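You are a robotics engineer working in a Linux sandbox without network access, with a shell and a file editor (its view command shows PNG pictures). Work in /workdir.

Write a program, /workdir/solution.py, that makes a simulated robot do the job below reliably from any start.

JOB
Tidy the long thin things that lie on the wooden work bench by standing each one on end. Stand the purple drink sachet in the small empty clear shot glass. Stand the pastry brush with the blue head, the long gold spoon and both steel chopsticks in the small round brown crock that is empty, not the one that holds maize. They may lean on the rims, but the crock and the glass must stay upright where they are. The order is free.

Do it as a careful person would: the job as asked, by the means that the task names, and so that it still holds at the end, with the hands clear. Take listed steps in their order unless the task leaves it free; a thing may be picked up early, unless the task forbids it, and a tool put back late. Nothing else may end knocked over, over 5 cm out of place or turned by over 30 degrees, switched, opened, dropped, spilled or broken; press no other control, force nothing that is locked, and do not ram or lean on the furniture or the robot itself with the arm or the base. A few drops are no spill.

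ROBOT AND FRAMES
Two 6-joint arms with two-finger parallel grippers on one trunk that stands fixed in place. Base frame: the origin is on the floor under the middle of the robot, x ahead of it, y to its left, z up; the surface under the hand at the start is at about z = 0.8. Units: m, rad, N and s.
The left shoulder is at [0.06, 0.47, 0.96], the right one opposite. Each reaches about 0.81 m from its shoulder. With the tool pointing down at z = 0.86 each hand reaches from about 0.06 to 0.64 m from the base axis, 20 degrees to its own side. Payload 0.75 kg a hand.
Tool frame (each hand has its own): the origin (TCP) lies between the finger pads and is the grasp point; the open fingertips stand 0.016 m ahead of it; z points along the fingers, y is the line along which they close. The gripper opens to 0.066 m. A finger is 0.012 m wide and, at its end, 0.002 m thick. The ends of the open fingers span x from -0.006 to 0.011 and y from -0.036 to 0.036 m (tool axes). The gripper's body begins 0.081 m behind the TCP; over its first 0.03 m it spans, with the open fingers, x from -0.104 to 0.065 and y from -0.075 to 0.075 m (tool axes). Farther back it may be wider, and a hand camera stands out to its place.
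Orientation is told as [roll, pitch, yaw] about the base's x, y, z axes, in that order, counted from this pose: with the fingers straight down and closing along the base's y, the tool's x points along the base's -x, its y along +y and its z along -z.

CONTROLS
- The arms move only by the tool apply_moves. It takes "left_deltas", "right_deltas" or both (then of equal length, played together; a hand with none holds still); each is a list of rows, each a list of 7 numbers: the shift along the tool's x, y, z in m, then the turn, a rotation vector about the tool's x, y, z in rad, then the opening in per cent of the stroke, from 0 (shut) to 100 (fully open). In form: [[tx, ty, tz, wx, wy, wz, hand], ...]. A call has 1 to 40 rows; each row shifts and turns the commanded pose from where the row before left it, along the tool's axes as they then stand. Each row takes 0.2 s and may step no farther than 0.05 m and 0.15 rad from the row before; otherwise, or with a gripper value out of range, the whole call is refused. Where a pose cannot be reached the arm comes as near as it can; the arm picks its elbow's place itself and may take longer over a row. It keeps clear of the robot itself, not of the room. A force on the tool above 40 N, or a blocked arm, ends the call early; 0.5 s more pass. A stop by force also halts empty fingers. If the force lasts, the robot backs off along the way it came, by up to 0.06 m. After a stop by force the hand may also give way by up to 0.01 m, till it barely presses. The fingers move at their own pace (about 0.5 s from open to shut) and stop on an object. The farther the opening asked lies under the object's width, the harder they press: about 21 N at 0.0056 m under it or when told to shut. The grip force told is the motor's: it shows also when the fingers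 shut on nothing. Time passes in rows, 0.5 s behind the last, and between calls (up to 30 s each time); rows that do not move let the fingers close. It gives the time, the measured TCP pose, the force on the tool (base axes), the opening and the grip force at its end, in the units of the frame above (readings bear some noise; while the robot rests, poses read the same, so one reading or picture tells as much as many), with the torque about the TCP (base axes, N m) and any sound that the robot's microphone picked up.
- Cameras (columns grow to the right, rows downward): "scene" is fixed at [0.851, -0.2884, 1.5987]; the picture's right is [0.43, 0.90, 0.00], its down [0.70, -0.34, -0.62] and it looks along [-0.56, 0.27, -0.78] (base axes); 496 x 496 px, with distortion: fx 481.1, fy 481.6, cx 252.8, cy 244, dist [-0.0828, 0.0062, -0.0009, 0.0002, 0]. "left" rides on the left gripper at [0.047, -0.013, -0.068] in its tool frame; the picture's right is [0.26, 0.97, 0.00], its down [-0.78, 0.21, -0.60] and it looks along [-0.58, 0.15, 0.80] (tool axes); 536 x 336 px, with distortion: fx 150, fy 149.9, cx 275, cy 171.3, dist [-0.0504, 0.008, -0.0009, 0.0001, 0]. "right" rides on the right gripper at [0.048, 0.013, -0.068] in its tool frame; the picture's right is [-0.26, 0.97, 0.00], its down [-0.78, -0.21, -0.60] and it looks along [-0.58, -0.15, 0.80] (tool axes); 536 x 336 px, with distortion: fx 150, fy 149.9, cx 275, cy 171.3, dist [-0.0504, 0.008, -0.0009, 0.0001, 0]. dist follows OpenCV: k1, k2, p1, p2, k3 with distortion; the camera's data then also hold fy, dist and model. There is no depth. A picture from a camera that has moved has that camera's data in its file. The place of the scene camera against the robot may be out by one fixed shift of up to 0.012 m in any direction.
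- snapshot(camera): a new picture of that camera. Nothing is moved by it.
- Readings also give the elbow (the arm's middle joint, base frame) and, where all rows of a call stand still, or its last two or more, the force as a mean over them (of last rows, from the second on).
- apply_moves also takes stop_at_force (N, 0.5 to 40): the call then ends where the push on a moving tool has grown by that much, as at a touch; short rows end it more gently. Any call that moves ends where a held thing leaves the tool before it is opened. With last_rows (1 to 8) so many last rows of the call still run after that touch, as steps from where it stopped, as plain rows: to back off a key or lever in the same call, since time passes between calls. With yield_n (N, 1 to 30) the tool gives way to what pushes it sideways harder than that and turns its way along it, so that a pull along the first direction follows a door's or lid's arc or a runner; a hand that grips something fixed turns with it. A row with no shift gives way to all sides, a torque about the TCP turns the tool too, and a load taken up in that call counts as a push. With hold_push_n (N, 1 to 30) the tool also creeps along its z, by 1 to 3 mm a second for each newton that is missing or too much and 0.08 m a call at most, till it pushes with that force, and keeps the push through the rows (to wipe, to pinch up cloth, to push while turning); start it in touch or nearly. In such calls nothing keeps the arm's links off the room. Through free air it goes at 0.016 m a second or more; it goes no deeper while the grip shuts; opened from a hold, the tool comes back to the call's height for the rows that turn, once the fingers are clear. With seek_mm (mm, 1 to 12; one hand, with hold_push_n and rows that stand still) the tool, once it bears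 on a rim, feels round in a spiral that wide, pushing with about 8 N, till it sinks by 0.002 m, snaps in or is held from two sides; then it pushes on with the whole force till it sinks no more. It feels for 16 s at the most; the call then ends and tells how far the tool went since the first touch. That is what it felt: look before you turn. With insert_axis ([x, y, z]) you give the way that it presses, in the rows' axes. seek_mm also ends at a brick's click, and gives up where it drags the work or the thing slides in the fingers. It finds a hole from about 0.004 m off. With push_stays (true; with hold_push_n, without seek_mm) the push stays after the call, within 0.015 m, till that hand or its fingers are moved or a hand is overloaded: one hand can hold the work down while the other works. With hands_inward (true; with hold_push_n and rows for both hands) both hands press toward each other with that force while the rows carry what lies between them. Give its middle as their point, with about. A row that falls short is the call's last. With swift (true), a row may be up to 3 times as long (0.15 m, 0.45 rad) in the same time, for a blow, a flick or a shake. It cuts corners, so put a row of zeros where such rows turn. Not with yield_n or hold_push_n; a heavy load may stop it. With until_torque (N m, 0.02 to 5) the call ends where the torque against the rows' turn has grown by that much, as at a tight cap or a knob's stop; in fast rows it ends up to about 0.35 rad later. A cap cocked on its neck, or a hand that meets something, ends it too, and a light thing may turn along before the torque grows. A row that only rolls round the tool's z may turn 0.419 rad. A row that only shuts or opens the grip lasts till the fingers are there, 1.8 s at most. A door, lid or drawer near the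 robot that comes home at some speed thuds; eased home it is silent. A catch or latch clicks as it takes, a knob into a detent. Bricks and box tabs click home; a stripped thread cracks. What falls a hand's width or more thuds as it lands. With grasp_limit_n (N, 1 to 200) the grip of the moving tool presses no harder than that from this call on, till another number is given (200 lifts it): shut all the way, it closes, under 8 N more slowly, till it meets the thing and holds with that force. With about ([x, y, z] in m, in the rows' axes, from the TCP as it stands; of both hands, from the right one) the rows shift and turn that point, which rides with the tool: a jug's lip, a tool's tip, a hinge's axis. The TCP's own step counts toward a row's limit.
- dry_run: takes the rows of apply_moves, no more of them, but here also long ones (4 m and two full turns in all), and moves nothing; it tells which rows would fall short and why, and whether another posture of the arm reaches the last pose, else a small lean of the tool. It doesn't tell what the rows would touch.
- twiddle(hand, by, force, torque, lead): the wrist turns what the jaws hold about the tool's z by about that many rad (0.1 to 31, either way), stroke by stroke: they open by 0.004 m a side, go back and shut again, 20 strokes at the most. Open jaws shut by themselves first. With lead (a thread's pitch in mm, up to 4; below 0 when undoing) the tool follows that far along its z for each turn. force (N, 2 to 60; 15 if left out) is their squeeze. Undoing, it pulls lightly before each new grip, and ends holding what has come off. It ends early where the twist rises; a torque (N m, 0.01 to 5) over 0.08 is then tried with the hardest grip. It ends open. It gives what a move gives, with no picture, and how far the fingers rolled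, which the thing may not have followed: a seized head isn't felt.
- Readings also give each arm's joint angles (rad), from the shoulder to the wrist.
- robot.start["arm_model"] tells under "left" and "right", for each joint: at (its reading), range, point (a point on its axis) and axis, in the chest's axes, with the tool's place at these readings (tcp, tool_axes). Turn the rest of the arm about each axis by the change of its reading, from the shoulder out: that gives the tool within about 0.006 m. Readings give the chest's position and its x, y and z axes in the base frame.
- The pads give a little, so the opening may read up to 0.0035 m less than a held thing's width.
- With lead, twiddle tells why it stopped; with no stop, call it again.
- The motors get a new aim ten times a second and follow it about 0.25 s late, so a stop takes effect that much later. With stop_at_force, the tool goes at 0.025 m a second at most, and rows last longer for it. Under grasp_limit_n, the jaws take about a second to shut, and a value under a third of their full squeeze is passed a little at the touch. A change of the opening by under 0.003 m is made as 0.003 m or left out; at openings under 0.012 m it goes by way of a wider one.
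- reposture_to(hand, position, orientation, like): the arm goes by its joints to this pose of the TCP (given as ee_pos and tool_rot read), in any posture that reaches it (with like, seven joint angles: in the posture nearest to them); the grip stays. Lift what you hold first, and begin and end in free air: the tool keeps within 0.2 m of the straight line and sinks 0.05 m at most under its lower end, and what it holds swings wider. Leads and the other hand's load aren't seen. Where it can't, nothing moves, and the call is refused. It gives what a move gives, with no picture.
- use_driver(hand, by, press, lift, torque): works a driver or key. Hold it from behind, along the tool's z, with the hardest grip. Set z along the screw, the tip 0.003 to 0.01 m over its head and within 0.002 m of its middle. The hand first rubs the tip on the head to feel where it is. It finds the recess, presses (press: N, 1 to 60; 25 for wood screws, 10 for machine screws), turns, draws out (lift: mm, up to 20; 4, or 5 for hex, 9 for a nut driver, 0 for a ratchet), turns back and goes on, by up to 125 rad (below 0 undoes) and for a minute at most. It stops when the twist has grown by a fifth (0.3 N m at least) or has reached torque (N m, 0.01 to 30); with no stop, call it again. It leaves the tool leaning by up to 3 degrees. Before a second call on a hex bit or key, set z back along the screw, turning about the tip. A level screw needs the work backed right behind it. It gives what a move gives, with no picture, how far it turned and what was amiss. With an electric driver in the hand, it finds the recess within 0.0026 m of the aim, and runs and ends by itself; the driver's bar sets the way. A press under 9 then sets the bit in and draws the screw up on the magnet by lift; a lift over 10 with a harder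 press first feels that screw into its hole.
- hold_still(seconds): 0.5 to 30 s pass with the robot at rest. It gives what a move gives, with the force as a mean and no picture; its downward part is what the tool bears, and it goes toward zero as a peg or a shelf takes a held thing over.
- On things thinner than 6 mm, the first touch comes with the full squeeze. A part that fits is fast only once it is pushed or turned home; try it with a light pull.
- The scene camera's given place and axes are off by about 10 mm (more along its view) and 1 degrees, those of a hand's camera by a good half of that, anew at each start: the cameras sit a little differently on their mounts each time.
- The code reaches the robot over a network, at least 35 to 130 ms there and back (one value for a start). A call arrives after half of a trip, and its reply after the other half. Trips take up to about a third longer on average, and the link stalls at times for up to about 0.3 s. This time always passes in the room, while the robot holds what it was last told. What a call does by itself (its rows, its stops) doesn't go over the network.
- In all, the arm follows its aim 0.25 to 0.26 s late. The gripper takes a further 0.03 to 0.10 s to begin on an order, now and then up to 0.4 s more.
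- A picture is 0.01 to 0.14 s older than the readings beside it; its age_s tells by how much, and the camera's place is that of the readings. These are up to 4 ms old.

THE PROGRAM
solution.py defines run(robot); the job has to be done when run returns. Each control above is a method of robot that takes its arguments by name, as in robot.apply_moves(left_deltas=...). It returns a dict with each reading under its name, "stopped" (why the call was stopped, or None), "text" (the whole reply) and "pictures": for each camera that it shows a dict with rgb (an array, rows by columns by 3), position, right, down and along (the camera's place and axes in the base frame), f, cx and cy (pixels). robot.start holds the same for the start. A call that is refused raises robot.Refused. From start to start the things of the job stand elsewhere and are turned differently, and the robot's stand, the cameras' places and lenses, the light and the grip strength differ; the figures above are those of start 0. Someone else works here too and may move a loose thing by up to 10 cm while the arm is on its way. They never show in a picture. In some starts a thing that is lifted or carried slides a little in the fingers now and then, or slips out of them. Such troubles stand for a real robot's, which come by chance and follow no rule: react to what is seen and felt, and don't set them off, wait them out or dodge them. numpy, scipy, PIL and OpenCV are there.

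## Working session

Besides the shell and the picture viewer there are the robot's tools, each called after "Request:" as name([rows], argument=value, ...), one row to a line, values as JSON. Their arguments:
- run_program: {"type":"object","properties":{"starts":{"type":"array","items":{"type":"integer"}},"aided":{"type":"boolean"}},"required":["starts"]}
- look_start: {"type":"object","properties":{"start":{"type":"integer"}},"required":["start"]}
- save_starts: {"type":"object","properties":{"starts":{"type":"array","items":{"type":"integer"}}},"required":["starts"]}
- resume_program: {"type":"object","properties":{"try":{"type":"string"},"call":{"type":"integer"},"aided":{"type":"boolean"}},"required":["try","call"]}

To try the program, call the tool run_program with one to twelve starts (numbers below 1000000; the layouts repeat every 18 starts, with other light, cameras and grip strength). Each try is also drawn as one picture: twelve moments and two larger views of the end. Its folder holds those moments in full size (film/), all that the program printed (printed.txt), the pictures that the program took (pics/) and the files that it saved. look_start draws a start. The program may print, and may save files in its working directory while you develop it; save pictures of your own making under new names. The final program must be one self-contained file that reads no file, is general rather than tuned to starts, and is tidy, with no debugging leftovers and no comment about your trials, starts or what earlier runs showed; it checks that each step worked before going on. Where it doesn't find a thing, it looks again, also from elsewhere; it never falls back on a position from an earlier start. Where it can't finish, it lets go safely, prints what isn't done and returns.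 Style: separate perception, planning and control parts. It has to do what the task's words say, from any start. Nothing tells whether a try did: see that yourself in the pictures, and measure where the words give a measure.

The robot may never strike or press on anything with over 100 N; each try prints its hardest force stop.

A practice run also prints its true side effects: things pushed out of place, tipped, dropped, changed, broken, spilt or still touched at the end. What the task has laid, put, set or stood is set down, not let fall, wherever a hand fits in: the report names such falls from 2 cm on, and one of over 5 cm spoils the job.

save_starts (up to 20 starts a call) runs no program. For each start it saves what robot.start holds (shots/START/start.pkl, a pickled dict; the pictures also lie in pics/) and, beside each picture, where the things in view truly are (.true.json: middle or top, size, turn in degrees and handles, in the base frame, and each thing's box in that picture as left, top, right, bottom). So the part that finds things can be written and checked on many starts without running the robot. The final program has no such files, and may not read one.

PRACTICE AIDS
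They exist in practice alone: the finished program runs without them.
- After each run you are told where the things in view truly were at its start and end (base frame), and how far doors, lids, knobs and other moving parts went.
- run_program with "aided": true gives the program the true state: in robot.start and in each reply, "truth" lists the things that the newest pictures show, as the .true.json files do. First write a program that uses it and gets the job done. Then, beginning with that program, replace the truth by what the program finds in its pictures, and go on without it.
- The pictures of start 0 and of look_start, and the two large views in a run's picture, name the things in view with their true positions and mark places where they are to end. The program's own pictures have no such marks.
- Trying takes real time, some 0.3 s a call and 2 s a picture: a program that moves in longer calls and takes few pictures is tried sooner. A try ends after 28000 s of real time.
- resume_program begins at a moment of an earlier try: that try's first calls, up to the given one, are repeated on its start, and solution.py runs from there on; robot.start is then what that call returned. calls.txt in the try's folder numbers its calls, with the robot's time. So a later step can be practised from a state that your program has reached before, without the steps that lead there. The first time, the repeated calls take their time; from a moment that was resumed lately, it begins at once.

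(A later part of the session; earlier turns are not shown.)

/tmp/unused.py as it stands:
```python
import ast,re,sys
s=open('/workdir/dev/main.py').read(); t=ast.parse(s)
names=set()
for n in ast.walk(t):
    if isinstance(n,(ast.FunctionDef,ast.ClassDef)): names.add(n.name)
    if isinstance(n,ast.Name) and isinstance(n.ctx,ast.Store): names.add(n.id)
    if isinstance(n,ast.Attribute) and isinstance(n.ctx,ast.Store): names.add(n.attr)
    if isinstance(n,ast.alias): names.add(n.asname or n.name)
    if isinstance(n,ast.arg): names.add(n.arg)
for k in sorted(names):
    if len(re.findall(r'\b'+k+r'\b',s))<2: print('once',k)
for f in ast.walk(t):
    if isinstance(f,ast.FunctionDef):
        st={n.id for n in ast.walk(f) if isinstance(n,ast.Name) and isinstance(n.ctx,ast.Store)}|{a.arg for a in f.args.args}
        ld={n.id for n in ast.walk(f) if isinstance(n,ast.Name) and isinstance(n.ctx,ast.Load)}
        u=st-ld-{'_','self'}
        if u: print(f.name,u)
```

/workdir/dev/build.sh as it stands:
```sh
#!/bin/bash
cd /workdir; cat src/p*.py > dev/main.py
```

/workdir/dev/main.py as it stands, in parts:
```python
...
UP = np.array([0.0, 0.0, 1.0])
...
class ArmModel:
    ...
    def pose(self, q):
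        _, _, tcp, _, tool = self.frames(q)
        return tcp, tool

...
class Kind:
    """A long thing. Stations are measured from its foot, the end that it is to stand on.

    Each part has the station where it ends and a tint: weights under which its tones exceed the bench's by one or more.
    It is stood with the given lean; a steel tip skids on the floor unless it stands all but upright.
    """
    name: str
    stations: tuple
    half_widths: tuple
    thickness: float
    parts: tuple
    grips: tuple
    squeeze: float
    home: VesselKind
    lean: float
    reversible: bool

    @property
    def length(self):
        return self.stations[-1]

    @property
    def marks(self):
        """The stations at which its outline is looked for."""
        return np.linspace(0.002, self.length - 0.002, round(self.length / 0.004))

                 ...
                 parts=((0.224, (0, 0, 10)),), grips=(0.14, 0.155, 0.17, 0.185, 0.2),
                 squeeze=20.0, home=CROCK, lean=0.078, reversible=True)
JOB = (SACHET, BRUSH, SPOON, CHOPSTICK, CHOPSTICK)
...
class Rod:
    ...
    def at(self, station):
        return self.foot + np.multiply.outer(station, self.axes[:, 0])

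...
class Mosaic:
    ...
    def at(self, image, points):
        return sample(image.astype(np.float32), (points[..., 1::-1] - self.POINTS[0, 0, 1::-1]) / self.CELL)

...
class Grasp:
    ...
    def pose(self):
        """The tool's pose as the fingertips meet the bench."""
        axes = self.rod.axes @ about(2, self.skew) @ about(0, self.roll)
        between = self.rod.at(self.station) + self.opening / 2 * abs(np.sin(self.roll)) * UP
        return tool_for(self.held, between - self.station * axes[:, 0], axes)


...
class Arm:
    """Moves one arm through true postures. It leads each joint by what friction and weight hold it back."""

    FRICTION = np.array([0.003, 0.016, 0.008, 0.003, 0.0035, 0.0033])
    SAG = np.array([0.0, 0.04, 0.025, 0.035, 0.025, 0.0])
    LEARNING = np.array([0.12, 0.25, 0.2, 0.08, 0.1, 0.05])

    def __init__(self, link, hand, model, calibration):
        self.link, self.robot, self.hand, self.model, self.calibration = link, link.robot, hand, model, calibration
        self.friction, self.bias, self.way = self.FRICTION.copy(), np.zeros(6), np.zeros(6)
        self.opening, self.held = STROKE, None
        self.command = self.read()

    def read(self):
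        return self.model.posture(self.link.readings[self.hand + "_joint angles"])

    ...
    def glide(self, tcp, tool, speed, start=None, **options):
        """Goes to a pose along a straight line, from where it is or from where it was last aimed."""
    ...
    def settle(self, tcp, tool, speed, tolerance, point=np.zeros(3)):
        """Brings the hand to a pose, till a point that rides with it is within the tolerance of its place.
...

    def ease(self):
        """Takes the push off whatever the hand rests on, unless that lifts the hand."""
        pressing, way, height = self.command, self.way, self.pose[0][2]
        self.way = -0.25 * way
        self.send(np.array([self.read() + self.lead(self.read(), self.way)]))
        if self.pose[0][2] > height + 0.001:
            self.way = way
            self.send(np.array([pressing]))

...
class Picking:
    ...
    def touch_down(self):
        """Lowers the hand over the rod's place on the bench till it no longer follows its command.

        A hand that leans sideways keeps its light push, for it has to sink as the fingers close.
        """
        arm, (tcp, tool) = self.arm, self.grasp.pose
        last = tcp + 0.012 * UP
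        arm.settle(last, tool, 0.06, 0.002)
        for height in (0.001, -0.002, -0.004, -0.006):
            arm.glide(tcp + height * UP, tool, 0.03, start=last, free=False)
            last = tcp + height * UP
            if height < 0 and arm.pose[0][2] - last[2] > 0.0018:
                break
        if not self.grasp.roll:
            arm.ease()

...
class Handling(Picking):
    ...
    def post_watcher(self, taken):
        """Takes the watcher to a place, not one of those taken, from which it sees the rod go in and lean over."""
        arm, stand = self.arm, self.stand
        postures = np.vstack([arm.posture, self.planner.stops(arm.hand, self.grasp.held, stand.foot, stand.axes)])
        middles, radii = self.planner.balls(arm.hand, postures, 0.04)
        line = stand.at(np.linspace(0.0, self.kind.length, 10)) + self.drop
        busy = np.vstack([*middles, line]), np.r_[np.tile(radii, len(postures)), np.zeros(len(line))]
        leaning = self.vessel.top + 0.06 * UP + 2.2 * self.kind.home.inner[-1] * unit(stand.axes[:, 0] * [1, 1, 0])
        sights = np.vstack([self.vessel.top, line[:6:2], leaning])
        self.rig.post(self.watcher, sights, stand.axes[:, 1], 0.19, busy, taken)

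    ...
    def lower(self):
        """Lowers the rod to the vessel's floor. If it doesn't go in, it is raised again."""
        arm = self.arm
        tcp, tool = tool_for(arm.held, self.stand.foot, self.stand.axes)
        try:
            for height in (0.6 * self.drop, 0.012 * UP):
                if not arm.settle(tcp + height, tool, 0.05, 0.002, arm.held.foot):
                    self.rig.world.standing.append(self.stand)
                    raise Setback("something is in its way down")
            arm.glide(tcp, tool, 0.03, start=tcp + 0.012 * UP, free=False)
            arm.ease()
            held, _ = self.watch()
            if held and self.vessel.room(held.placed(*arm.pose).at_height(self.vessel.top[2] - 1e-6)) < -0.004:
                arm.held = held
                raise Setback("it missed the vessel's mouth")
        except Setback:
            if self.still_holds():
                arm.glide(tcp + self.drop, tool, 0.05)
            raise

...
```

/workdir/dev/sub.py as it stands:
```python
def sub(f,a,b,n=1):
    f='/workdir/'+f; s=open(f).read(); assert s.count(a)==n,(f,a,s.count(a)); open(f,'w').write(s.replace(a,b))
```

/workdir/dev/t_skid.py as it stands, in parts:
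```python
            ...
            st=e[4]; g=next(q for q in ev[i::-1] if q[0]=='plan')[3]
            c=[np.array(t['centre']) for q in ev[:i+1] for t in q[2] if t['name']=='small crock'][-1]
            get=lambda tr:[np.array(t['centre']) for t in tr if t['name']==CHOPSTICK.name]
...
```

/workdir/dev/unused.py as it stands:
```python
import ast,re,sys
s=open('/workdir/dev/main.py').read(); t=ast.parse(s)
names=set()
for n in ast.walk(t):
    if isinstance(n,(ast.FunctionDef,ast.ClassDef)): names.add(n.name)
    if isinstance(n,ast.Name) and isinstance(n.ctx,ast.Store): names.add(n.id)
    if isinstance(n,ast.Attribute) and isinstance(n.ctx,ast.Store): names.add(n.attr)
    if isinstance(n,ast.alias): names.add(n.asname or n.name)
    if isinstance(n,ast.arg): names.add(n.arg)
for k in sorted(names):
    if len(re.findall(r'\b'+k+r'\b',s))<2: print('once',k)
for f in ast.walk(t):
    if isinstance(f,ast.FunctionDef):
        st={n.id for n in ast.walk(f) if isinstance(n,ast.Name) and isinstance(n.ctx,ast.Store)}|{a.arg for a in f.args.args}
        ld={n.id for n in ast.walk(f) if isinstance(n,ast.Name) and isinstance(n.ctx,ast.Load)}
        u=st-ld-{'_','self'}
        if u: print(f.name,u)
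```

```bash
cd /workdir/dev; export OMP_NUM_THREADS=1; python - <<'E'
from sub import sub
f='src/p7_job.py'
sub(f,'''        last = tcp + 0.012 * UP
        arm.settle(last, tool, 0.06, 0.002)
        for height in (0.001, -0.002, -0.004, -0.006):
            arm.glide(tcp + height * UP, tool, 0.03, start=last, free=False)
            last = tcp + height * UP
            if height < 0 and arm.pose[0][2] - last[2] > 0.0018:
                break
''','''        arm.settle(tcp + arm.FEELING[0] * UP, tool, 0.06, 0.002)
        arm.feel_down(tcp, tool, arm.FEELING)
''')
sub(f,'''        """Lowers the hand over the rod's place on the bench till it no longer follows its command.
''','''        """Lowers the hand over the rod's place till the fingertips meet the bench.
''')
sub(f,'''            for height in (0.6 * self.drop, 0.012 * UP):''','''            for height in (0.6 * self.drop, arm.FEELING[0] * UP):''')
sub(f,'''            arm.glide(tcp, tool, 0.03, start=tcp + 0.012 * UP, free=False)
''','''            arm.feel_down(tcp, tool, arm.FEELING[:1] + ((-0.004, -0.006, -0.008) if self.kind.skids else (0.0,)))
''')
sub(f,'''line[:6:2], leaning])''','''line[:6:2], stand.at(self.kind.length * np.array([0.65, 0.85])), leaning])''')
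f='src/p6_ctl.py'
sub(f,'''0.08, 0.1, 0.05])
''','''0.08, 0.1, 0.05])
    FEELING = (0.012, 0.001, -0.002, -0.004, -0.006)
''')
sub(f,'''    def ease(self):''','''    def feel_down(self, tcp, tool, heights):
        """Steps down from the first of these heights over a pose. Under the pose, it stops once it is held up."""
        for last, height in itertools.pairwise(heights):
            self.glide(tcp + height * UP, tool, 0.03, start=tcp + last * UP, free=False)
            if height < 0 and self.pose[0][2] > tcp[2] + height + 0.0018:
                break

    def ease(self):''')
f='src/p3_world.py'
sub(f,'''a steel tip skids on the floor unless it stands all but upright.''','''a steel tip skids unless it is set right on the floor and all but upright.''')
sub(f,'''    reversible: bool
''','''    reversible: bool
    skids: bool = False
''')
sub(f,'lean=0.078, reversible=True)','lean=0.078, reversible=True, skids=True)')
sub('src/p6_ctl.py','itertools.pairwise(heights)','zip(heights, heights[1:])')
E
sh build.sh; awk 'length>120' main.py; cp stub.py ../solution.py; sed -i 's/for t in q\[2\] if/for t in q[2] or [] if/' t_skid.py
```

```text
(no output)
```

Request:
run_program(starts=[500,505,506,508], aided=true)

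```text
start 500: the program ran to its end; ended at 435 s after 188 calls; force stops 0; side effects: none; picture: runs/033_start500/film.png
truly, at the start (base frame, m): drink sachet middle [0.466, -0.197, 0.804], turned -55.0 degrees; shot top [0.578, -0.108, 0.808], turned -170.0 degrees; pastry brush middle [0.401, -0.421, 0.806], turned 39.0 degrees; crock top [0.453, -0.044, 0.805], turned -13.0 degrees; long spoon middle [0.5, 0.359, 0.802], turned -9.0 degrees; steel chopstick middle [0.45, -0.28, 0.802], turned -180.0 degrees; steel chopstick middle [0.46, 0.117, 0.802], turned -44.0 degrees; small crock middle [0.453, -0.044, 0.851], turned -13.0 degrees; garlic clove middle [0.604, -0.425, 0.81], turned 90.0 degrees; stone mortar middle [0.665, -0.27, 0.843], turned 90.0 degrees; side dish plate middle [0.62, -0.425, 0.81], turned 90.0 degrees; garlic clove middle [0.628, -0.425, 0.81], turned 90.0 degrees; wooden pestle middle [0.715, -0.385, 0.895], turned 90.0 degrees; small glass middle [0.577, -0.108, 0.828], turned -170.0 degrees; tea cup middle [0.675, -0.13, 0.833], turned 90.0 degrees; rice wine bowl middle [0.63, 0.092, 0.823], turned 90.0 degrees
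truly, at the end (base frame, m): drink sachet middle [0.585, -0.093, 0.867], turned 67.0 degrees; shot top [0.578, -0.108, 0.808], turned -170.0 degrees; pastry brush middle [0.485, -0.035, 0.908], turned -166.0 degrees; crock top [0.453, -0.044, 0.805], turned -13.0 degrees; long spoon middle [0.422, -0.027, 0.909], turned -29.0 degrees; steel chopstick middle [0.458, -0.077, 0.898], turned -85.0 degrees; steel chopstick middle [0.462, -0.008, 0.917], turned -104.0 degrees; garlic clove middle [0.604, -0.425, 0.81], turned 90.0 degrees; side dish plate middle [0.62, -0.425, 0.81], turned 90.0 degrees; garlic clove middle [0.628, -0.425, 0.81], turned 90.0 degrees
truly, parts that move: hand vacuum power button slides from 0 (shut) to 2 (open) mm: -0 at the start, -0 to -0 on the way, -0 at the end
cal 1 cr0.49/0.14 gl0.28/0.09 sa0.81 br0.67 sp0.51 ch0.69 ch0.61
[45] sache r-1 t10 s90 l15 b75 w21 A0.46 g19.9 H0.53,3 H0.54,2 H0.64,4 S0.62,22deg
[69] brush r+1 t0 s185 l9 b15 w0 A0.78 g16.8 H0.62,5 H0.64,2 H0.63,3 H0.82,0 S0.82,10deg
[100] spoon l-1 t10 s170 l12 b150 w180 A0.65 g6.9 H0.71,6 H0.70,5 H0.79,3 S0.80,15deg
[126] chops r+1 t0 s140 l4 b-75 w160 A0.58 g4.6 H0.80,2 H0.82,3 S0.73,31deg
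[151] chops l-1 t-15 s200 l4 b75 w180 A0.75 g4.6 H0.89,0 H0.80,3 S0.85,4deg br0.01 sp0.15 ch0.06 sa0.07Done: each thing was seen to stand in its vessel.
cpu 106

start 505: the program ran to its end; ended at 435 s after 196 calls; force stops 0; side effects: none; picture: runs/033_start505/film.png
truly, at the start (base frame, m): drink sachet middle [0.444, -0.189, 0.804], turned -162.0 degrees; shot top [0.574, -0.007, 0.808], turned -144.0 degrees; pastry brush middle [0.356, -0.374, 0.806], turned 127.0 degrees; long spoon middle [0.408, 0.353, 0.802], turned 46.0 degrees; steel chopstick middle [0.45, -0.23, 0.802], turned -180.0 degrees; steel chopstick middle [0.44, 0.143, 0.802], turned 58.0 degrees; small crock middle [0.429, -0.072, 0.851], turned 169.0 degrees; small glass middle [0.573, -0.007, 0.828], turned -144.0 degrees; rice wine bowl middle [0.63, 0.142, 0.823], turned 90.0 degrees; steel cup middle [0.655, 0.01, 0.839], turned 90.0 degrees; soybean measuring cup middle [0.635, 0.27, 0.85], turned -90.0 degrees; tea cup middle [0.675, -0.08, 0.833], turned 90.0 degrees
truly, at the end (base frame, m): drink sachet middle [0.582, 0.008, 0.868], turned 61.0 degrees; shot top [0.574, -0.006, 0.808], turned -145.0 degrees; pastry brush middle [0.462, -0.073, 0.908], turned -179.0 degrees; crock top [0.429, -0.072, 0.805], turned 169.0 degrees; long spoon middle [0.405, -0.043, 0.906], turned -47.0 degrees; steel chopstick middle [0.425, -0.11, 0.916], turned -79.0 degrees; steel chopstick middle [0.395, -0.08, 0.917], turned 173.0 degrees; hand vacuum power button middle [0.455, 0.8, 0.897], slid to -0.0 (shut 0.0, open 0.002); garlic clove middle [0.604, -0.375, 0.81], turned 90.0 degrees
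truly, parts that move: hand vacuum power button slides from 0 (shut) to 2 (open) mm: -0 at the start, -0 to -0 on the way, -0 at the end
cal 1 cr0.47/0.12 gl0.30/0.02 sa0.80 br0.48 sp0.64 ch1.06 ch0.99
[45] sache r+1 t10 s110 l15 b60 w0 A0.00Setback with the drink sachet: it is no longer seen where it lay.
 sa0.77
[55] sache r+1 t20 s110 l15 b60 w0 A0.65 g19.9 H0.75,1 H0.77,2 S0.56,17deg
[79] brush r-1 t20 s140 l9 b0 w0 A0.63 g15.8 H0.84,2 H0.86,2 S0.90,9deg
[103] spoon l-1 t10 s170 l12 b135 w180 A0.61 g7.0 H0.32,8 H0.32,9 H0.63,5 S0.80,16deg
[132] chops r+1 t0 s140 l4 b-105 w160 A0.70 g4.6 H0.87,2 H0.74,2 S0.78,8deg
[154] chops l+1 t-15 s170 l4 b-165 w160 A0.70 g4.6 H0.52,3 H0.42,3 H0.62,1 S0.55,5deg br0.03 sp0.05 ch0.05 sa0.05Done: each thing was seen to stand in its vessel.
cpu 98

start 506: the program ran to its end; ended at 410 s after 182 calls; force stops 0; side effects: none; picture: runs/033_start506/film.png
truly, at the start (base frame, m): drink sachet middle [0.395, -0.147, 0.804], turned -95.0 degrees; shot top [0.52, -0.118, 0.808], turned 60.0 degrees; pastry brush middle [0.43, -0.38, 0.806], turned -21.0 degrees; long spoon middle [0.423, 0.409, 0.802], turned -35.0 degrees; steel chopstick middle [0.45, -0.23, 0.802], turned -180.0 degrees; steel chopstick middle [0.38, 0.234, 0.802], turned 3.0 degrees; small crock middle [0.468, 0.061, 0.851], turned -18.0 degrees; small glass middle [0.521, -0.117, 0.828], turned 60.0 degrees; rice wine bowl middle [0.63, 0.142, 0.823], turned 90.0 degrees; steel cup middle [0.655, 0.01, 0.839], turned 90.0 degrees; soybean measuring cup middle [0.635, 0.27, 0.85], turned -90.0 degrees; tea cup middle [0.675, -0.08, 0.833], turned 90.0 degrees
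truly, at the end (base frame, m): drink sachet middle [0.537, -0.122, 0.867], turned -9.0 degrees; shot top [0.52, -0.118, 0.808], turned 60.0 degrees; pastry brush middle [0.5, 0.069, 0.906], turned -160.0 degrees; crock top [0.468, 0.061, 0.805], turned -18.0 degrees; long spoon middle [0.432, 0.063, 0.908], turned -8.0 degrees; steel chopstick middle [0.469, 0.026, 0.917], turned -87.0 degrees; steel chopstick middle [0.461, 0.096, 0.916], turned -64.0 degrees; garlic clove middle [0.604, -0.375, 0.81], turned 90.0 degrees
truly, parts that move: hand vacuum power button slides from 0 (shut) to 2 (open) mm: -0 at the start, -0 to -0 on the way, -0 at the end
cal 1 cr0.48/0.11 gl0.36/0.07 sa0.83 br0.57 sp0.58 ch0.87 ch0.79
[45] sache r+1 t0 s90 l15 b0 w0 A0.52 g19.9 H0.84,3 H0.85,3 S0.77,22deg
[66] brush r-1 t10 s140 l9 b0 w20 A0.67 g15.7 H0.56,3 H0.78,0 S0.70,14deg
[92] spoon l+1 t0 s140 l12 b180 w180 A0.78 g7.0 H0.50,2 H0.66,1 S0.70,13deg
[117] chops r+1 t0 s155 l4 b-90 w160 A0.62 g4.6 H0.74,0 H0.75,2 S0.74,4deg
[143] chops l+1 t0 s155 l4 b90 w160 A0.69 g4.6 H0.63,1 H0.69,5 S0.66,6deg br0.04 sp0.03 ch0.10 sa0.13Done: each thing was seen to stand in its vessel.
cpu 90

start 508: the program ran to its end; ended at 404 s after 180 calls; force stops 0; side effects: none; picture: runs/033_start508/film.png
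truly, at the start (base frame, m): drink sachet middle [0.37, -0.136, 0.804], turned 114.0 degrees; shot top [0.462, -0.184, 0.808], turned 152.0 degrees; pastry brush middle [0.407, -0.395, 0.806], turned -33.0 degrees; long spoon middle [0.366, 0.426, 0.802], turned 51.0 degrees; steel chopstick middle [0.408, -0.278, 0.802], turned 3.0 degrees; steel chopstick middle [0.387, 0.186, 0.802], turned -2.0 degrees; small glass middle [0.461, -0.183, 0.828], turned 152.0 degrees; small crock middle [0.463, 0.076, 0.851], turned 60.0 degrees; garlic clove middle [0.604, -0.375, 0.81], turned 90.0 degrees; stone mortar middle [0.665, -0.22, 0.843], turned 90.0 degrees; side dish plate middle [0.62, -0.375, 0.81], turned 90.0 degrees; garlic clove middle [0.628, -0.375, 0.81], turned 90.0 degrees; wooden pestle middle [0.715, -0.335, 0.895], turned 90.0 degrees; tea cup middle [0.675, -0.08, 0.833], turned 90.0 degrees; rice wine bowl middle [0.63, 0.142, 0.823], turned 90.0 degrees
truly, at the end (base frame, m): drink sachet middle [0.477, -0.192, 0.867], turned 146.0 degrees; shot top [0.462, -0.184, 0.808], turned 152.0 degrees; pastry brush middle [0.494, 0.082, 0.907], turned -158.0 degrees; crock top [0.463, 0.076, 0.805], turned 60.0 degrees; long spoon middle [0.429, 0.086, 0.909], turned -16.0 degrees; steel chopstick middle [0.462, 0.041, 0.917], turned 88.0 degrees; steel chopstick middle [0.457, 0.113, 0.916], turned -69.0 degrees; garlic clove middle [0.604, -0.375, 0.81], turned 90.0 degrees
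truly, parts that move: hand vacuum power button slides from 0 (shut) to 2 (open) mm: -0 at the start, -0 to -0 on the way, -0 at the end
cal 1 cr0.48/0.11 gl0.39/0.10 sa0.79 br0.61 sp0.57 ch0.69 ch0.65
[45] sache r+1 t0 s90 l15 b-30 w0 A0.48 g19.9 H0.75,3 H0.70,3 H0.82,4 S0.77,22deg
[68] brush r-1 t10 s140 l9 b0 w20 A0.62 g15.8 H0.86,1 H0.89,0 S0.86,12deg
[92] spoon l-1 t20 s140 l12 b165 w180 A0.58 g6.9 H0.70,3 H0.64,0 S0.62,11deg
[117] chops r+1 t0 s140 l4 b-90 w160 A0.62 g4.6 H0.76,1 H0.72,1 S0.78,5deg
[141] chops l+1 t0 s170 l4 b90 w160 A0.60 g4.6 H0.76,0 H0.75,1 S0.79,7deg br0.00 sp0.05 ch0.13 sa0.06Done: each thing was seen to stand in its vessel.
cpu 95
```

```bash
cd /workdir/dev; cp solution_031.py ../solution.py; python t_skid.py 032
```

```text
033_start500 151 s140 tw160 plan [ 34.  -0. 919.] pre [ 32.   2. 917.] seenfoot [ 22.   4. 805.] post [ 33.  -4. 898.] SKID
033_start500 174 s200 tw180 plan [ 35.   0. 919.] pre [ 37.   1. 917.] seenfoot [ 29.  -1. 808.] post [ 37.   1. 917.] 
033_start505 154 s140 tw160 plan [ 34.   0. 919.] pre [ 34.   1. 917.] seenfoot [ 26.   0. 804.] post [ 38.   6. 916.] 
033_start505 182 s170 tw160 plan [ 34.  -0. 919.] pre [ 35.  -0. 917.] seenfoot [ 27.  -0. 800.] post [ 35.  -1. 917.] 
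033_start506 143 s155 tw160 plan [ 34.   0. 919.] pre [ 35.   1. 917.] seenfoot [ 27.   2. 806.] post [ 35.   1. 917.] 
033_start506 167 s155 tw160 plan [ 34.   0. 919.] pre [ 33.   1. 917.] seenfoot [ 29.   1. 803.] post [ 35.   7. 916.] 
033_start508 141 s140 tw160 plan [ 34.   0. 919.] pre [ 34.   0. 917.] seenfoot [ 25.   0. 806.] post [ 35.  -1. 917.] 
033_start508 165 s170 tw160 plan [ 34.   0. 919.] pre [ 33.   0. 917.] seenfoot [ 24.  -1. 806.] post [ 37.   6. 916.] 
```

```bash
cd /workdir && sh dev/build.sh && wc -l dev/main.py solution.py && awk 'length>120' dev/main.py | head && diff dev/main.py dev/solution_031.py; ls; ls src dev
```

```text
  2037 dev/main.py
  2033 solution.py
  4070 total
433c433
<     It is stood with the given lean; a steel tip skids unless it is set right on the floor and all but upright.
---
>     It is stood with the given lean; a steel tip skids on the floor unless it stands all but upright.
445d444
<     skids: bool = False
487c486
<                  squeeze=20.0, home=CROCK, lean=0.078, reversible=True, skids=True)
---
>                  squeeze=20.0, home=CROCK, lean=0.078, reversible=True)
1397d1395
<     FEELING = (0.012, 0.001, -0.002, -0.004, -0.006)
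1498,1504d1495
<     def feel_down(self, tcp, tool, heights):
<         """Steps down from the first of these heights over a pose. Under the pose, it stops once it is held up."""
<         for last, height in zip(heights, heights[1:]):
<             self.glide(tcp + height * UP, tool, 0.03, start=tcp + last * UP, free=False)
<             if height < 0 and self.pose[0][2] > tcp[2] + height + 0.0018:
<                 break
< 
1650c1641
<         """Lowers the hand over the rod's place till the fingertips meet the bench.
---
>         """Lowers the hand over the rod's place on the bench till it no longer follows its command.
1655,1656c1646,1652
<         arm.settle(tcp + arm.FEELING[0] * UP, tool, 0.06, 0.002)
<         arm.feel_down(tcp, tool, arm.FEELING)
---
>         last = tcp + 0.012 * UP
>         arm.settle(last, tool, 0.06, 0.002)
>         for height in (0.001, -0.002, -0.004, -0.006):
>             arm.glide(tcp + height * UP, tool, 0.03, start=last, free=False)
>             last = tcp + height * UP
>             if height < 0 and arm.pose[0][2] - last[2] > 0.0018:
>                 break
1728c1724
<         sights = np.vstack([self.vessel.top, line[:6:2], stand.at(self.kind.length * np.array([0.65, 0.85])), leaning])
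---
>         sights = np.vstack([self.vessel.top, line[:6:2], leaning])
1776c1772
<             for height in (0.6 * self.drop, arm.FEELING[0] * UP):
---
>             for height in (0.6 * self.drop, 0.012 * UP):
1780c1776
<             arm.feel_down(tcp, tool, arm.FEELING[:1] + ((-0.004, -0.006, -0.008) if self.kind.skids else (0.0,)))
---
>             arm.glide(tcp, tool, 0.03, start=tcp + 0.012 * UP, free=False)
dev
pics
runs
shots
solution.py
src
start0
dev:
__pycache__
bad.pkl
base.py
build.sh
chk.py
data.py
ends.py
fit1.py
fit2.py
fit3.py
fit4.py
main.py
mont.py
opts.json
rec.py
resume.py
sets.py
sfm.py
solution_013.py
solution_018.py
solution_024.py
solution_031.py
spy.py
stub.py
sub.py
t_all.py
t_cal.py
t_cand.py
t_clu.py
t_col.py
t_cr.py
t_df.py
t_dist.py
t_ease.py
t_ev.py
t_ev2.py
t_ev3.py
t_exp.py
t_false.py
t_false2.py
t_fg.py
t_fg2.py
t_fg3.py
t_fg4.py
t_fing.py
t_fing2.py
t_force.py
t_gl.py
t_gl2.py
t_gl3.py
t_held.py
t_held2.py
t_hv.py
t_lag.py
t_log.py
t_mc.py
t_mc2.py
t_mc3.py
t_mc4.py
t_mc5.py
t_mcd.py
t_miss.py
t_mos.py
t_mos2.py
t_new.py
t_nf.py
t_nf2.py
t_nf3.py
t_nw.py
t_ortho.py
t_over.py
t_plan.py
t_rel.py
t_rod.py
t_rod2.py
t_rod3.py
t_route.py
t_rule.py
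t_rule2.py
t_rule3.py
t_seq.py
t_shape.py
t_skid.py
t_sp.py
t_sp2.py
t_sp3.py
t_st.py
t_st2.py
t_st3.py
t_strip.py
t_survey.py
t_tr.py
t_track.py
t_ves.py
t_ves2.py
t_ves3.py
t_ves4.py
tools_truth.py
tworld.py
unused.py
worlds.pkl

src:
p0_head.py
p1_kin.py
p2_cam.py
p3_world.py
p4_see.py
p5_plan.py
p6_ctl.py
p7_job.py
```

```bash
cd /workdir && cp dev/main.py solution.py && cp dev/main.py dev/solution_034.py && python dev/unused.py; python -c "import ast;ast.parse(open('solution.py').read())" && sed -n 1,330p solution.py
```

```text
"""Stand the long thin things on the bench on end: the sachet in the shot glass, the rest in the empty crock.

The file has four parts: kinematics, perception, planning and control.
"""
import itertools
from collections import Counter
from contextlib import suppress
from dataclasses import dataclass, field, replace
from functools import cached_property

import cv2
import numpy as np
from scipy import ndimage, spatial
from scipy.spatial.transform import Rotation

HANDS = ("right", "left")
SIDE = {"right": -1.0, "left": 1.0}
BENCH_Z = 0.8
REACH = (0.68, 0.6)
UP = np.array([0.0, 0.0, 1.0])
TOOL_DOWN = np.diag([-1.0, 1.0, -1.0])
STROKE = 0.066
TIP_Z = 0.016
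TIP_X = (-0.001, 0.0086)
FINGER_WIDTH = 0.012
FINGER_FLARE = 0.2
FINGER_THICKENING = 0.41


# ----------------------------------------------------------------------------------------------------------------
# Kinematics
# ----------------------------------------------------------------------------------------------------------------

def unit(v):
    v = np.asarray(v, float)
    return v / np.linalg.norm(v, axis=-1, keepdims=True)


def heading(angle):
    """Level unit vectors with these bearings."""
    angle = np.asarray(angle, float)
    return np.stack([np.cos(angle), np.sin(angle), np.zeros_like(angle)], -1)


def turn(vector):
    """Rotation matrices of rotation vectors."""
    return Rotation.from_rotvec(vector).as_matrix()


def turn_vector(matrix):
    return Rotation.from_matrix(matrix).as_rotvec()


def about(axis, angle):
    """Rotation matrices about the x (0), y (1) or z (2) axis."""
    angle = np.asarray(angle, float)
    i, j = (axis + 1) % 3, (axis + 2) % 3
    matrix = np.zeros(angle.shape + (3, 3))
    matrix[..., axis, axis] = 1.0
    matrix[..., i, i] = matrix[..., j, j] = np.cos(angle)
    matrix[..., j, i] = np.sin(angle)
    matrix[..., i, j] = -np.sin(angle)
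    return matrix


def apply(matrices, vectors):
    return np.einsum("...ij,...j->...i", matrices, vectors)


def level_grid(xs, ys, z):
    return np.stack(np.meshgrid(xs, ys, [z], indexing="ij"), -1)[:, :, 0]


def search(score, starts, spread, rounds=6, count=150):
    """The best few parameter sets and their scores, by a random search that narrows from round to round."""
    best, random = np.atleast_2d(starts), np.random.default_rng(0)
    for step in range(rounds):
        trials = best[random.integers(len(best), size=count)]
        trials = np.concatenate([best, trials + 0.6 ** step * np.asarray(spread) * random.normal(size=trials.shape)])
        scores = score(trials)
        order = np.argsort(-scores)[:6]
        best = trials[order]
    return best, scores[order]


class ArmModel:
    """Closed-form kinematics of one arm, for any batch of postures.

    A posture holds six angles: waist bearing, upper arm dip, elbow bend, forearm roll, wrist pitch, wrist roll.
    """

    JOINTS = [0, 1, 3, 4, 5, 6]
    WRIST_TO_TOOL = np.array([[0.0, 0.0, 1.0], [0.0, 1.0, 0.0], [-1.0, 0.0, 0.0]])

    def __init__(self, model, chest_place, chest_axes):
        points = np.array(model["point"])[self.JOINTS] @ chest_axes + chest_place
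        axes = np.array(model["axis"])[self.JOINTS] @ chest_axes
        tcp = np.array(model["tcp"]) @ chest_axes + chest_place
        tool = (np.array(model["tool_axes"]) @ chest_axes).T
        self.shoulder, elbow, wrist = points[1], points[2], points[4]
        self.upper = np.linalg.norm(elbow - self.shoulder)
        self.fore = np.linalg.norm(wrist - elbow)
        self.hand = np.linalg.norm(tcp - wrist)
        readings = np.array(model["at"])[self.JOINTS]
        posture = self.solve(tcp, tool, np.sign(readings[4]))
        self.sign = np.sign((self.joint_axes(posture)[1] * axes).sum(1))
        self.zero = posture - self.sign * readings
        self.limits = np.sort(self.zero[:, None] + self.sign[:, None] * np.array(model["range"])[self.JOINTS], 1)

    def posture(self, readings):
        return self.zero + self.sign * np.array(readings)[self.JOINTS]

    def readings(self, posture):
        return np.insert(self.sign * (posture - self.zero), 2, 0.0)

    def frames(self, q):
        """Elbow, wrist and TCP places, and the axes of the forearm and of the tool."""
        waist = about(2, q[..., 0])
        forearm = waist @ about(1, q[..., 1] + q[..., 2])
        elbow = self.shoulder + self.upper * (waist @ about(1, q[..., 1]))[..., 0]
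        wrist = elbow + self.fore * forearm[..., 0]
        tool = forearm @ about(0, q[..., 3]) @ about(1, q[..., 4]) @ about(0, q[..., 5]) @ self.WRIST_TO_TOOL
        return elbow, wrist, wrist + self.hand * tool[..., 2], forearm, tool

    def pose(self, q):
        _, _, tcp, _, tool = self.frames(q)
        return tcp, tool

    def joint_axes(self, q):
        """A point on each joint's axis, and the axis."""
        elbow, wrist, _, forearm, tool = self.frames(q)
        shoulder = np.broadcast_to(self.shoulder, wrist.shape)
        pitch = (forearm @ about(0, q[..., 3]))[..., 1]
        waist = np.broadcast_to(UP, wrist.shape)
        axes = [waist, forearm[..., 1], forearm[..., 1], forearm[..., 0], pitch, tool[..., 2]]
        return np.stack([shoulder, shoulder, elbow, wrist, wrist, wrist], -2), np.stack(axes, -2)

    def solve(self, tcp, tool, branch=1.0):
        """Elbow-up postures for tool poses, with the wrist pitch of the branch's sign. NaN where out of reach."""
        reach = tcp - self.hand * tool[..., 2] - self.shoulder
        length = np.linalg.norm(reach, axis=-1)
        bearing = np.arctan2(reach[..., 1], reach[..., 0])
        cosine = (length ** 2 - self.upper ** 2 - self.fore ** 2) / (2 * self.upper * self.fore)
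        bend = np.arccos(np.where(np.abs(cosine) <= 1.0, cosine, np.nan))
        dip = -np.arcsin(reach[..., 2] / length)
        dip = dip - np.arctan2(self.fore * np.sin(bend), self.upper + self.fore * np.cos(bend))
        forearm = about(2, bearing) @ about(1, dip + bend)
        m = np.swapaxes(forearm, -1, -2) @ tool @ self.WRIST_TO_TOOL.T
        pitch = branch * np.arccos(np.clip(m[..., 0, 0], -1.0, 1.0))
        fore_roll = np.arctan2(branch * m[..., 1, 0], -branch * m[..., 2, 0])
        wrist_roll = np.arctan2(branch * m[..., 0, 1], branch * m[..., 0, 2])
        return np.stack([bearing, dip, bend, fore_roll, pitch, wrist_roll], -1)


# ----------------------------------------------------------------------------------------------------------------
# Perception: cameras and their calibration
# ----------------------------------------------------------------------------------------------------------------

def clipping(values):
    """Zero for colour values well under full scale, and one for those that are cut off at it."""
    return np.clip((values - np.float32(232)) / 21, 0.0, 1.0)


def unclipped(rgb):
    """A picture whose cut-off red and green are made up as they would be on wood, but so that white stays paler."""
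    red, green, blue = cv2.split(rgb.astype(np.float32))
    green += clipping(green) * np.clip(1.33 * blue - green, 0.0, 45.0)
    red += clipping(red) * np.clip(1.12 * green - red, 0.0, 70.0)
    return cv2.merge([red, green, blue])


class Picture:
    """One picture with its camera. `place` and `axes` are the told pose until the calibration corrects them."""

    def __init__(self, data, hand, posture):
        self.rgb = np.ascontiguousarray(data["rgb"], np.uint8)
        self.hand, self.posture = hand, posture
        self.told_place = self.place = np.array(data["position"], float)
        axes = np.array([data["right"], data["down"], data["along"]], float).T
        self.told_axes = self.axes = Rotation.from_matrix(axes).as_matrix()
        self.focal = np.array([data["f"], data.get("fy", data["f"])], float)
        self.centre = np.array([data["cx"], data["cy"]], float) - 0.5
        self.dist = np.array(data.get("dist", np.zeros(5)), float)
        self.free = np.ones(self.rgb.shape[:2], bool)

    @cached_property
    def tones(self):
        """Log brightness, redness and blueness of each pixel, less the bench's. NaN where the own fingers are."""
        red, green, blue = cv2.split(cv2.GaussianBlur(np.log(unclipped(self.rgb) + 20), (0, 0), 0.6))
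        tones = cv2.merge([(red + green + blue) / 3, 2.5 * (red - green), 2 * blue - red - green])
        tones[~self.free] = np.nan
        spots = level_grid(np.arange(0.36, 0.6, 0.01), np.arange(-0.6, 0.6, 0.01), BENCH_Z).reshape(-1, 3)
        spots = spots[self.shows(spots)]
        spots = spots[np.argsort(np.linalg.norm(spots - self.place, axis=1))[:900]]
        values = sample(tones, self.project(spots), np.nan) if len(spots) else tones[self.free]
        return tones - np.nanmedian(values, 0)

    def glare(self, points):
        """One where red is cut off at these points, so that their redness is unknown, and zero where it isn't."""
        return clipping(sample(self.rgb, self.project(points))[..., 0])

    def blank(self, points, radius):
        """Takes what lies within a radius of these points out of the picture."""
        local = (points - self.place) @ self.axes
        sizes = self.focal[0] * radius / np.maximum(local[:, 2], 0.02)
        free = self.free.astype(np.uint8)
        for (column, row), size in zip(self.pixels(local), sizes):
            cv2.circle(free, (round(column), round(row)), round(size), 0, -1)
        self.free = free > 0

    def shows(self, points):
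        return sample(self.free.astype(np.float32), self.project(points)) > 0.99

    def pixels(self, local):
        """Pixels of points given in the camera's axes; far outside the picture for points that it can't show."""
        depth = np.maximum(local[..., 2], 1e-6)
        x, y = local[..., 0] / depth, local[..., 1] / depth
        r2 = x * x + y * y
        k1, k2, p1, p2, k3 = self.dist
        corner = 1.5 * ((np.array(self.rgb.shape[1::-1]) / 2 / self.focal) ** 2).sum()
        hidden = (r2 > corner) | (local[..., 2] < 0.005)
        r2 = np.minimum(r2, corner)
        gain = 1 + r2 * (k1 + r2 * (k2 + r2 * k3))
        bent = np.stack([x * gain + 2 * p1 * x * y + p2 * (r2 + 2 * x * x),
                         y * gain + p1 * (r2 + 2 * y * y) + 2 * p2 * x * y], -1)
        return np.where(hidden[..., None], -1e4, bent * self.focal + self.centre)

    def project(self, points):
        return self.pixels((points - self.place) @ self.axes)

    def local_rays(self, pixels):
        matrix = np.array([[self.focal[0], 0, self.centre[0]], [0, self.focal[1], self.centre[1]], [0, 0, 1]])
        flat = cv2.undistortPointsIter(np.asarray(pixels, float).reshape(-1, 1, 2), matrix, self.dist, None, None,
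                                       (cv2.TERM_CRITERIA_COUNT, 20, 0)).reshape(-1, 2)
        return unit(np.c_[flat, np.ones(len(flat))])


def sample(image, pixels, outside=0.0):
    """Bilinear samples of an image at an array of (column, row) pairs."""
    flat = pixels.reshape(-1, 2).astype(np.float32)
    width = 1024
    padded = np.zeros((-(-len(flat) // width) * width, 2), np.float32)
    padded[:len(flat)] = flat
    values = cv2.remap(image, padded.reshape(-1, width, 2), None, cv2.INTER_LINEAR,
                       borderMode=cv2.BORDER_CONSTANT, borderValue=(outside,) * 4)
    return values.reshape((-1,) + image.shape[2:])[:len(flat)].reshape(pixels.shape[:-1] + image.shape[2:])


def finger_distance(pictures):
    """Signed distance in pixels to the open fingers' outline: the part that stays dark in one hand's pictures."""
    zoom = 3
    bright = np.percentile([p.rgb.max(2) for p in pictures], 85, axis=0).astype(np.float32)
    low, high = np.percentile(bright[90:220, 170:380], [8, 75])
    big = cv2.resize(bright, None, fx=zoom, fy=zoom, interpolation=cv2.INTER_CUBIC)
    parts, _ = ndimage.label(big < (low + high) / 2)
    large = np.flatnonzero(np.bincount(parts.ravel()) > 0.01 * parts.size)
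    fingers = np.isin(parts, large[large > 0])
    distance = np.where(fingers, 0.5 - ndimage.distance_transform_edt(fingers),
                        ndimage.distance_transform_edt(~fingers) - 0.5) / zoom
    return cv2.resize(distance.astype(np.float32), bright.shape[::-1], interpolation=cv2.INTER_AREA)


def keypoints(picture):
    """Rays (camera axes) and descriptors of a picture's SIFT points."""
    grey = cv2.resize(cv2.cvtColor(picture.rgb, cv2.COLOR_RGB2GRAY), None, fx=2, fy=2, interpolation=cv2.INTER_CUBIC)
    mask = cv2.resize(cv2.erode(picture.free.astype(np.uint8), np.ones((7, 7), np.uint8)), grey.shape[::-1])
    points, descriptors = cv2.SIFT_create(contrastThreshold=0.015).detectAndCompute(grey, mask)
    if descriptors is None:
        return np.zeros((0, 3)), np.zeros((0, 128), np.float32)
    small = np.array([p.size < 16 for p in points])
    pixels = (np.array([p.pt for p in points]) - 0.75) / 2
    return picture.local_rays(pixels[small]), np.sqrt(descriptors / descriptors.sum(1, keepdims=True))[small]


def match_keypoints(first, second, keys_a, keys_b, gate):
    """Pairs of rays that look alike and lie within `gate` rad of each other's epipolar plane."""
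    (rays_a, looks_a), (rays_b, looks_b) = keys_a, keys_b
    if min(len(rays_a), len(rays_b)) < 10 or np.linalg.norm(second.place - first.place) < 0.02:
        return np.zeros((0, 3)), np.zeros((0, 3))
    a, b = (rays_a @ first.axes.T).astype(np.float32), (rays_b @ second.axes.T).astype(np.float32)
    base = unit(second.place - first.place).astype(np.float32)
    normals = unit(np.cross(base, a)).astype(np.float32)
    likeness = looks_a @ looks_b.T
    likeness[(np.abs(normals @ b.T) > gate) | ((a @ base)[:, None] < (b @ base)[None] - gate)] = 0
    rows, best = np.arange(len(a)), likeness.argmax(1)
    top = likeness[rows, best]
    mutual = likeness.argmax(0)[best] == rows
    likeness[rows, best] = 0
    good = mutual & (top > 0.88) & (1 - top < 0.55 * (1 - likeness.max(1)))
    return rays_a[good], rays_b[best[good]]


def finger_outline():
    """Points (tool frame) on the edges that bound the open fingertips as the hand's camera sees them."""
    inner = STROKE / 2
    points = [(x, inner, TIP_Z) for x in (0.0015, 0.004, 0.006)]
    for back in (0.004, 0.009, 0.014):
        points += [(TIP_X[0] - FINGER_FLARE * back, inner, TIP_Z - back),
                   (TIP_X[1] + FINGER_FLARE * back, inner + 0.002 + FINGER_THICKENING * back, TIP_Z - back)]
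    return np.concatenate([points, np.array(points) * [1, -1, 1]])


class Calibration:
    """Each arm's joint offsets and the true seat of its camera, found from the pictures themselves.

    It fits the points that several pictures share, the height of the bench top and the outline of the fingertips.
    """

    SPREAD = np.r_[0.005, 0.005, 0.006, 0.03, 0.03, 0.03, [0.006] * 3, [0.008] * 3]

    def __init__(self, arms, mounts):
        self.arms, self.mounts = arms, mounts
        self.values = {hand: np.zeros(12) for hand in HANDS}
        self.fingers, self.free = {}, {}

    def offsets(self, hand):
        return self.values[hand][:6]

    def mount(self, hand, values=None):
        """The camera's place and axes in the tool frame."""
        values = self.values[hand] if values is None else values
        place, axes = self.mounts[hand]
        return place + axes @ values[6:9], axes @ turn(values[9:12])

    def camera_poses(self, hand, postures, places, axes, values):
        points, joint_axes = self.arms[hand].joint_axes(postures)
        places, axes = places + axes @ values[6:9], axes @ turn(values[9:12])
        for joint in range(5, -1, -1):
            shift = turn(joint_axes[:, joint] * values[joint])
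            places, axes = points[:, joint] + apply(shift, places - points[:, joint]), shift @ axes
```

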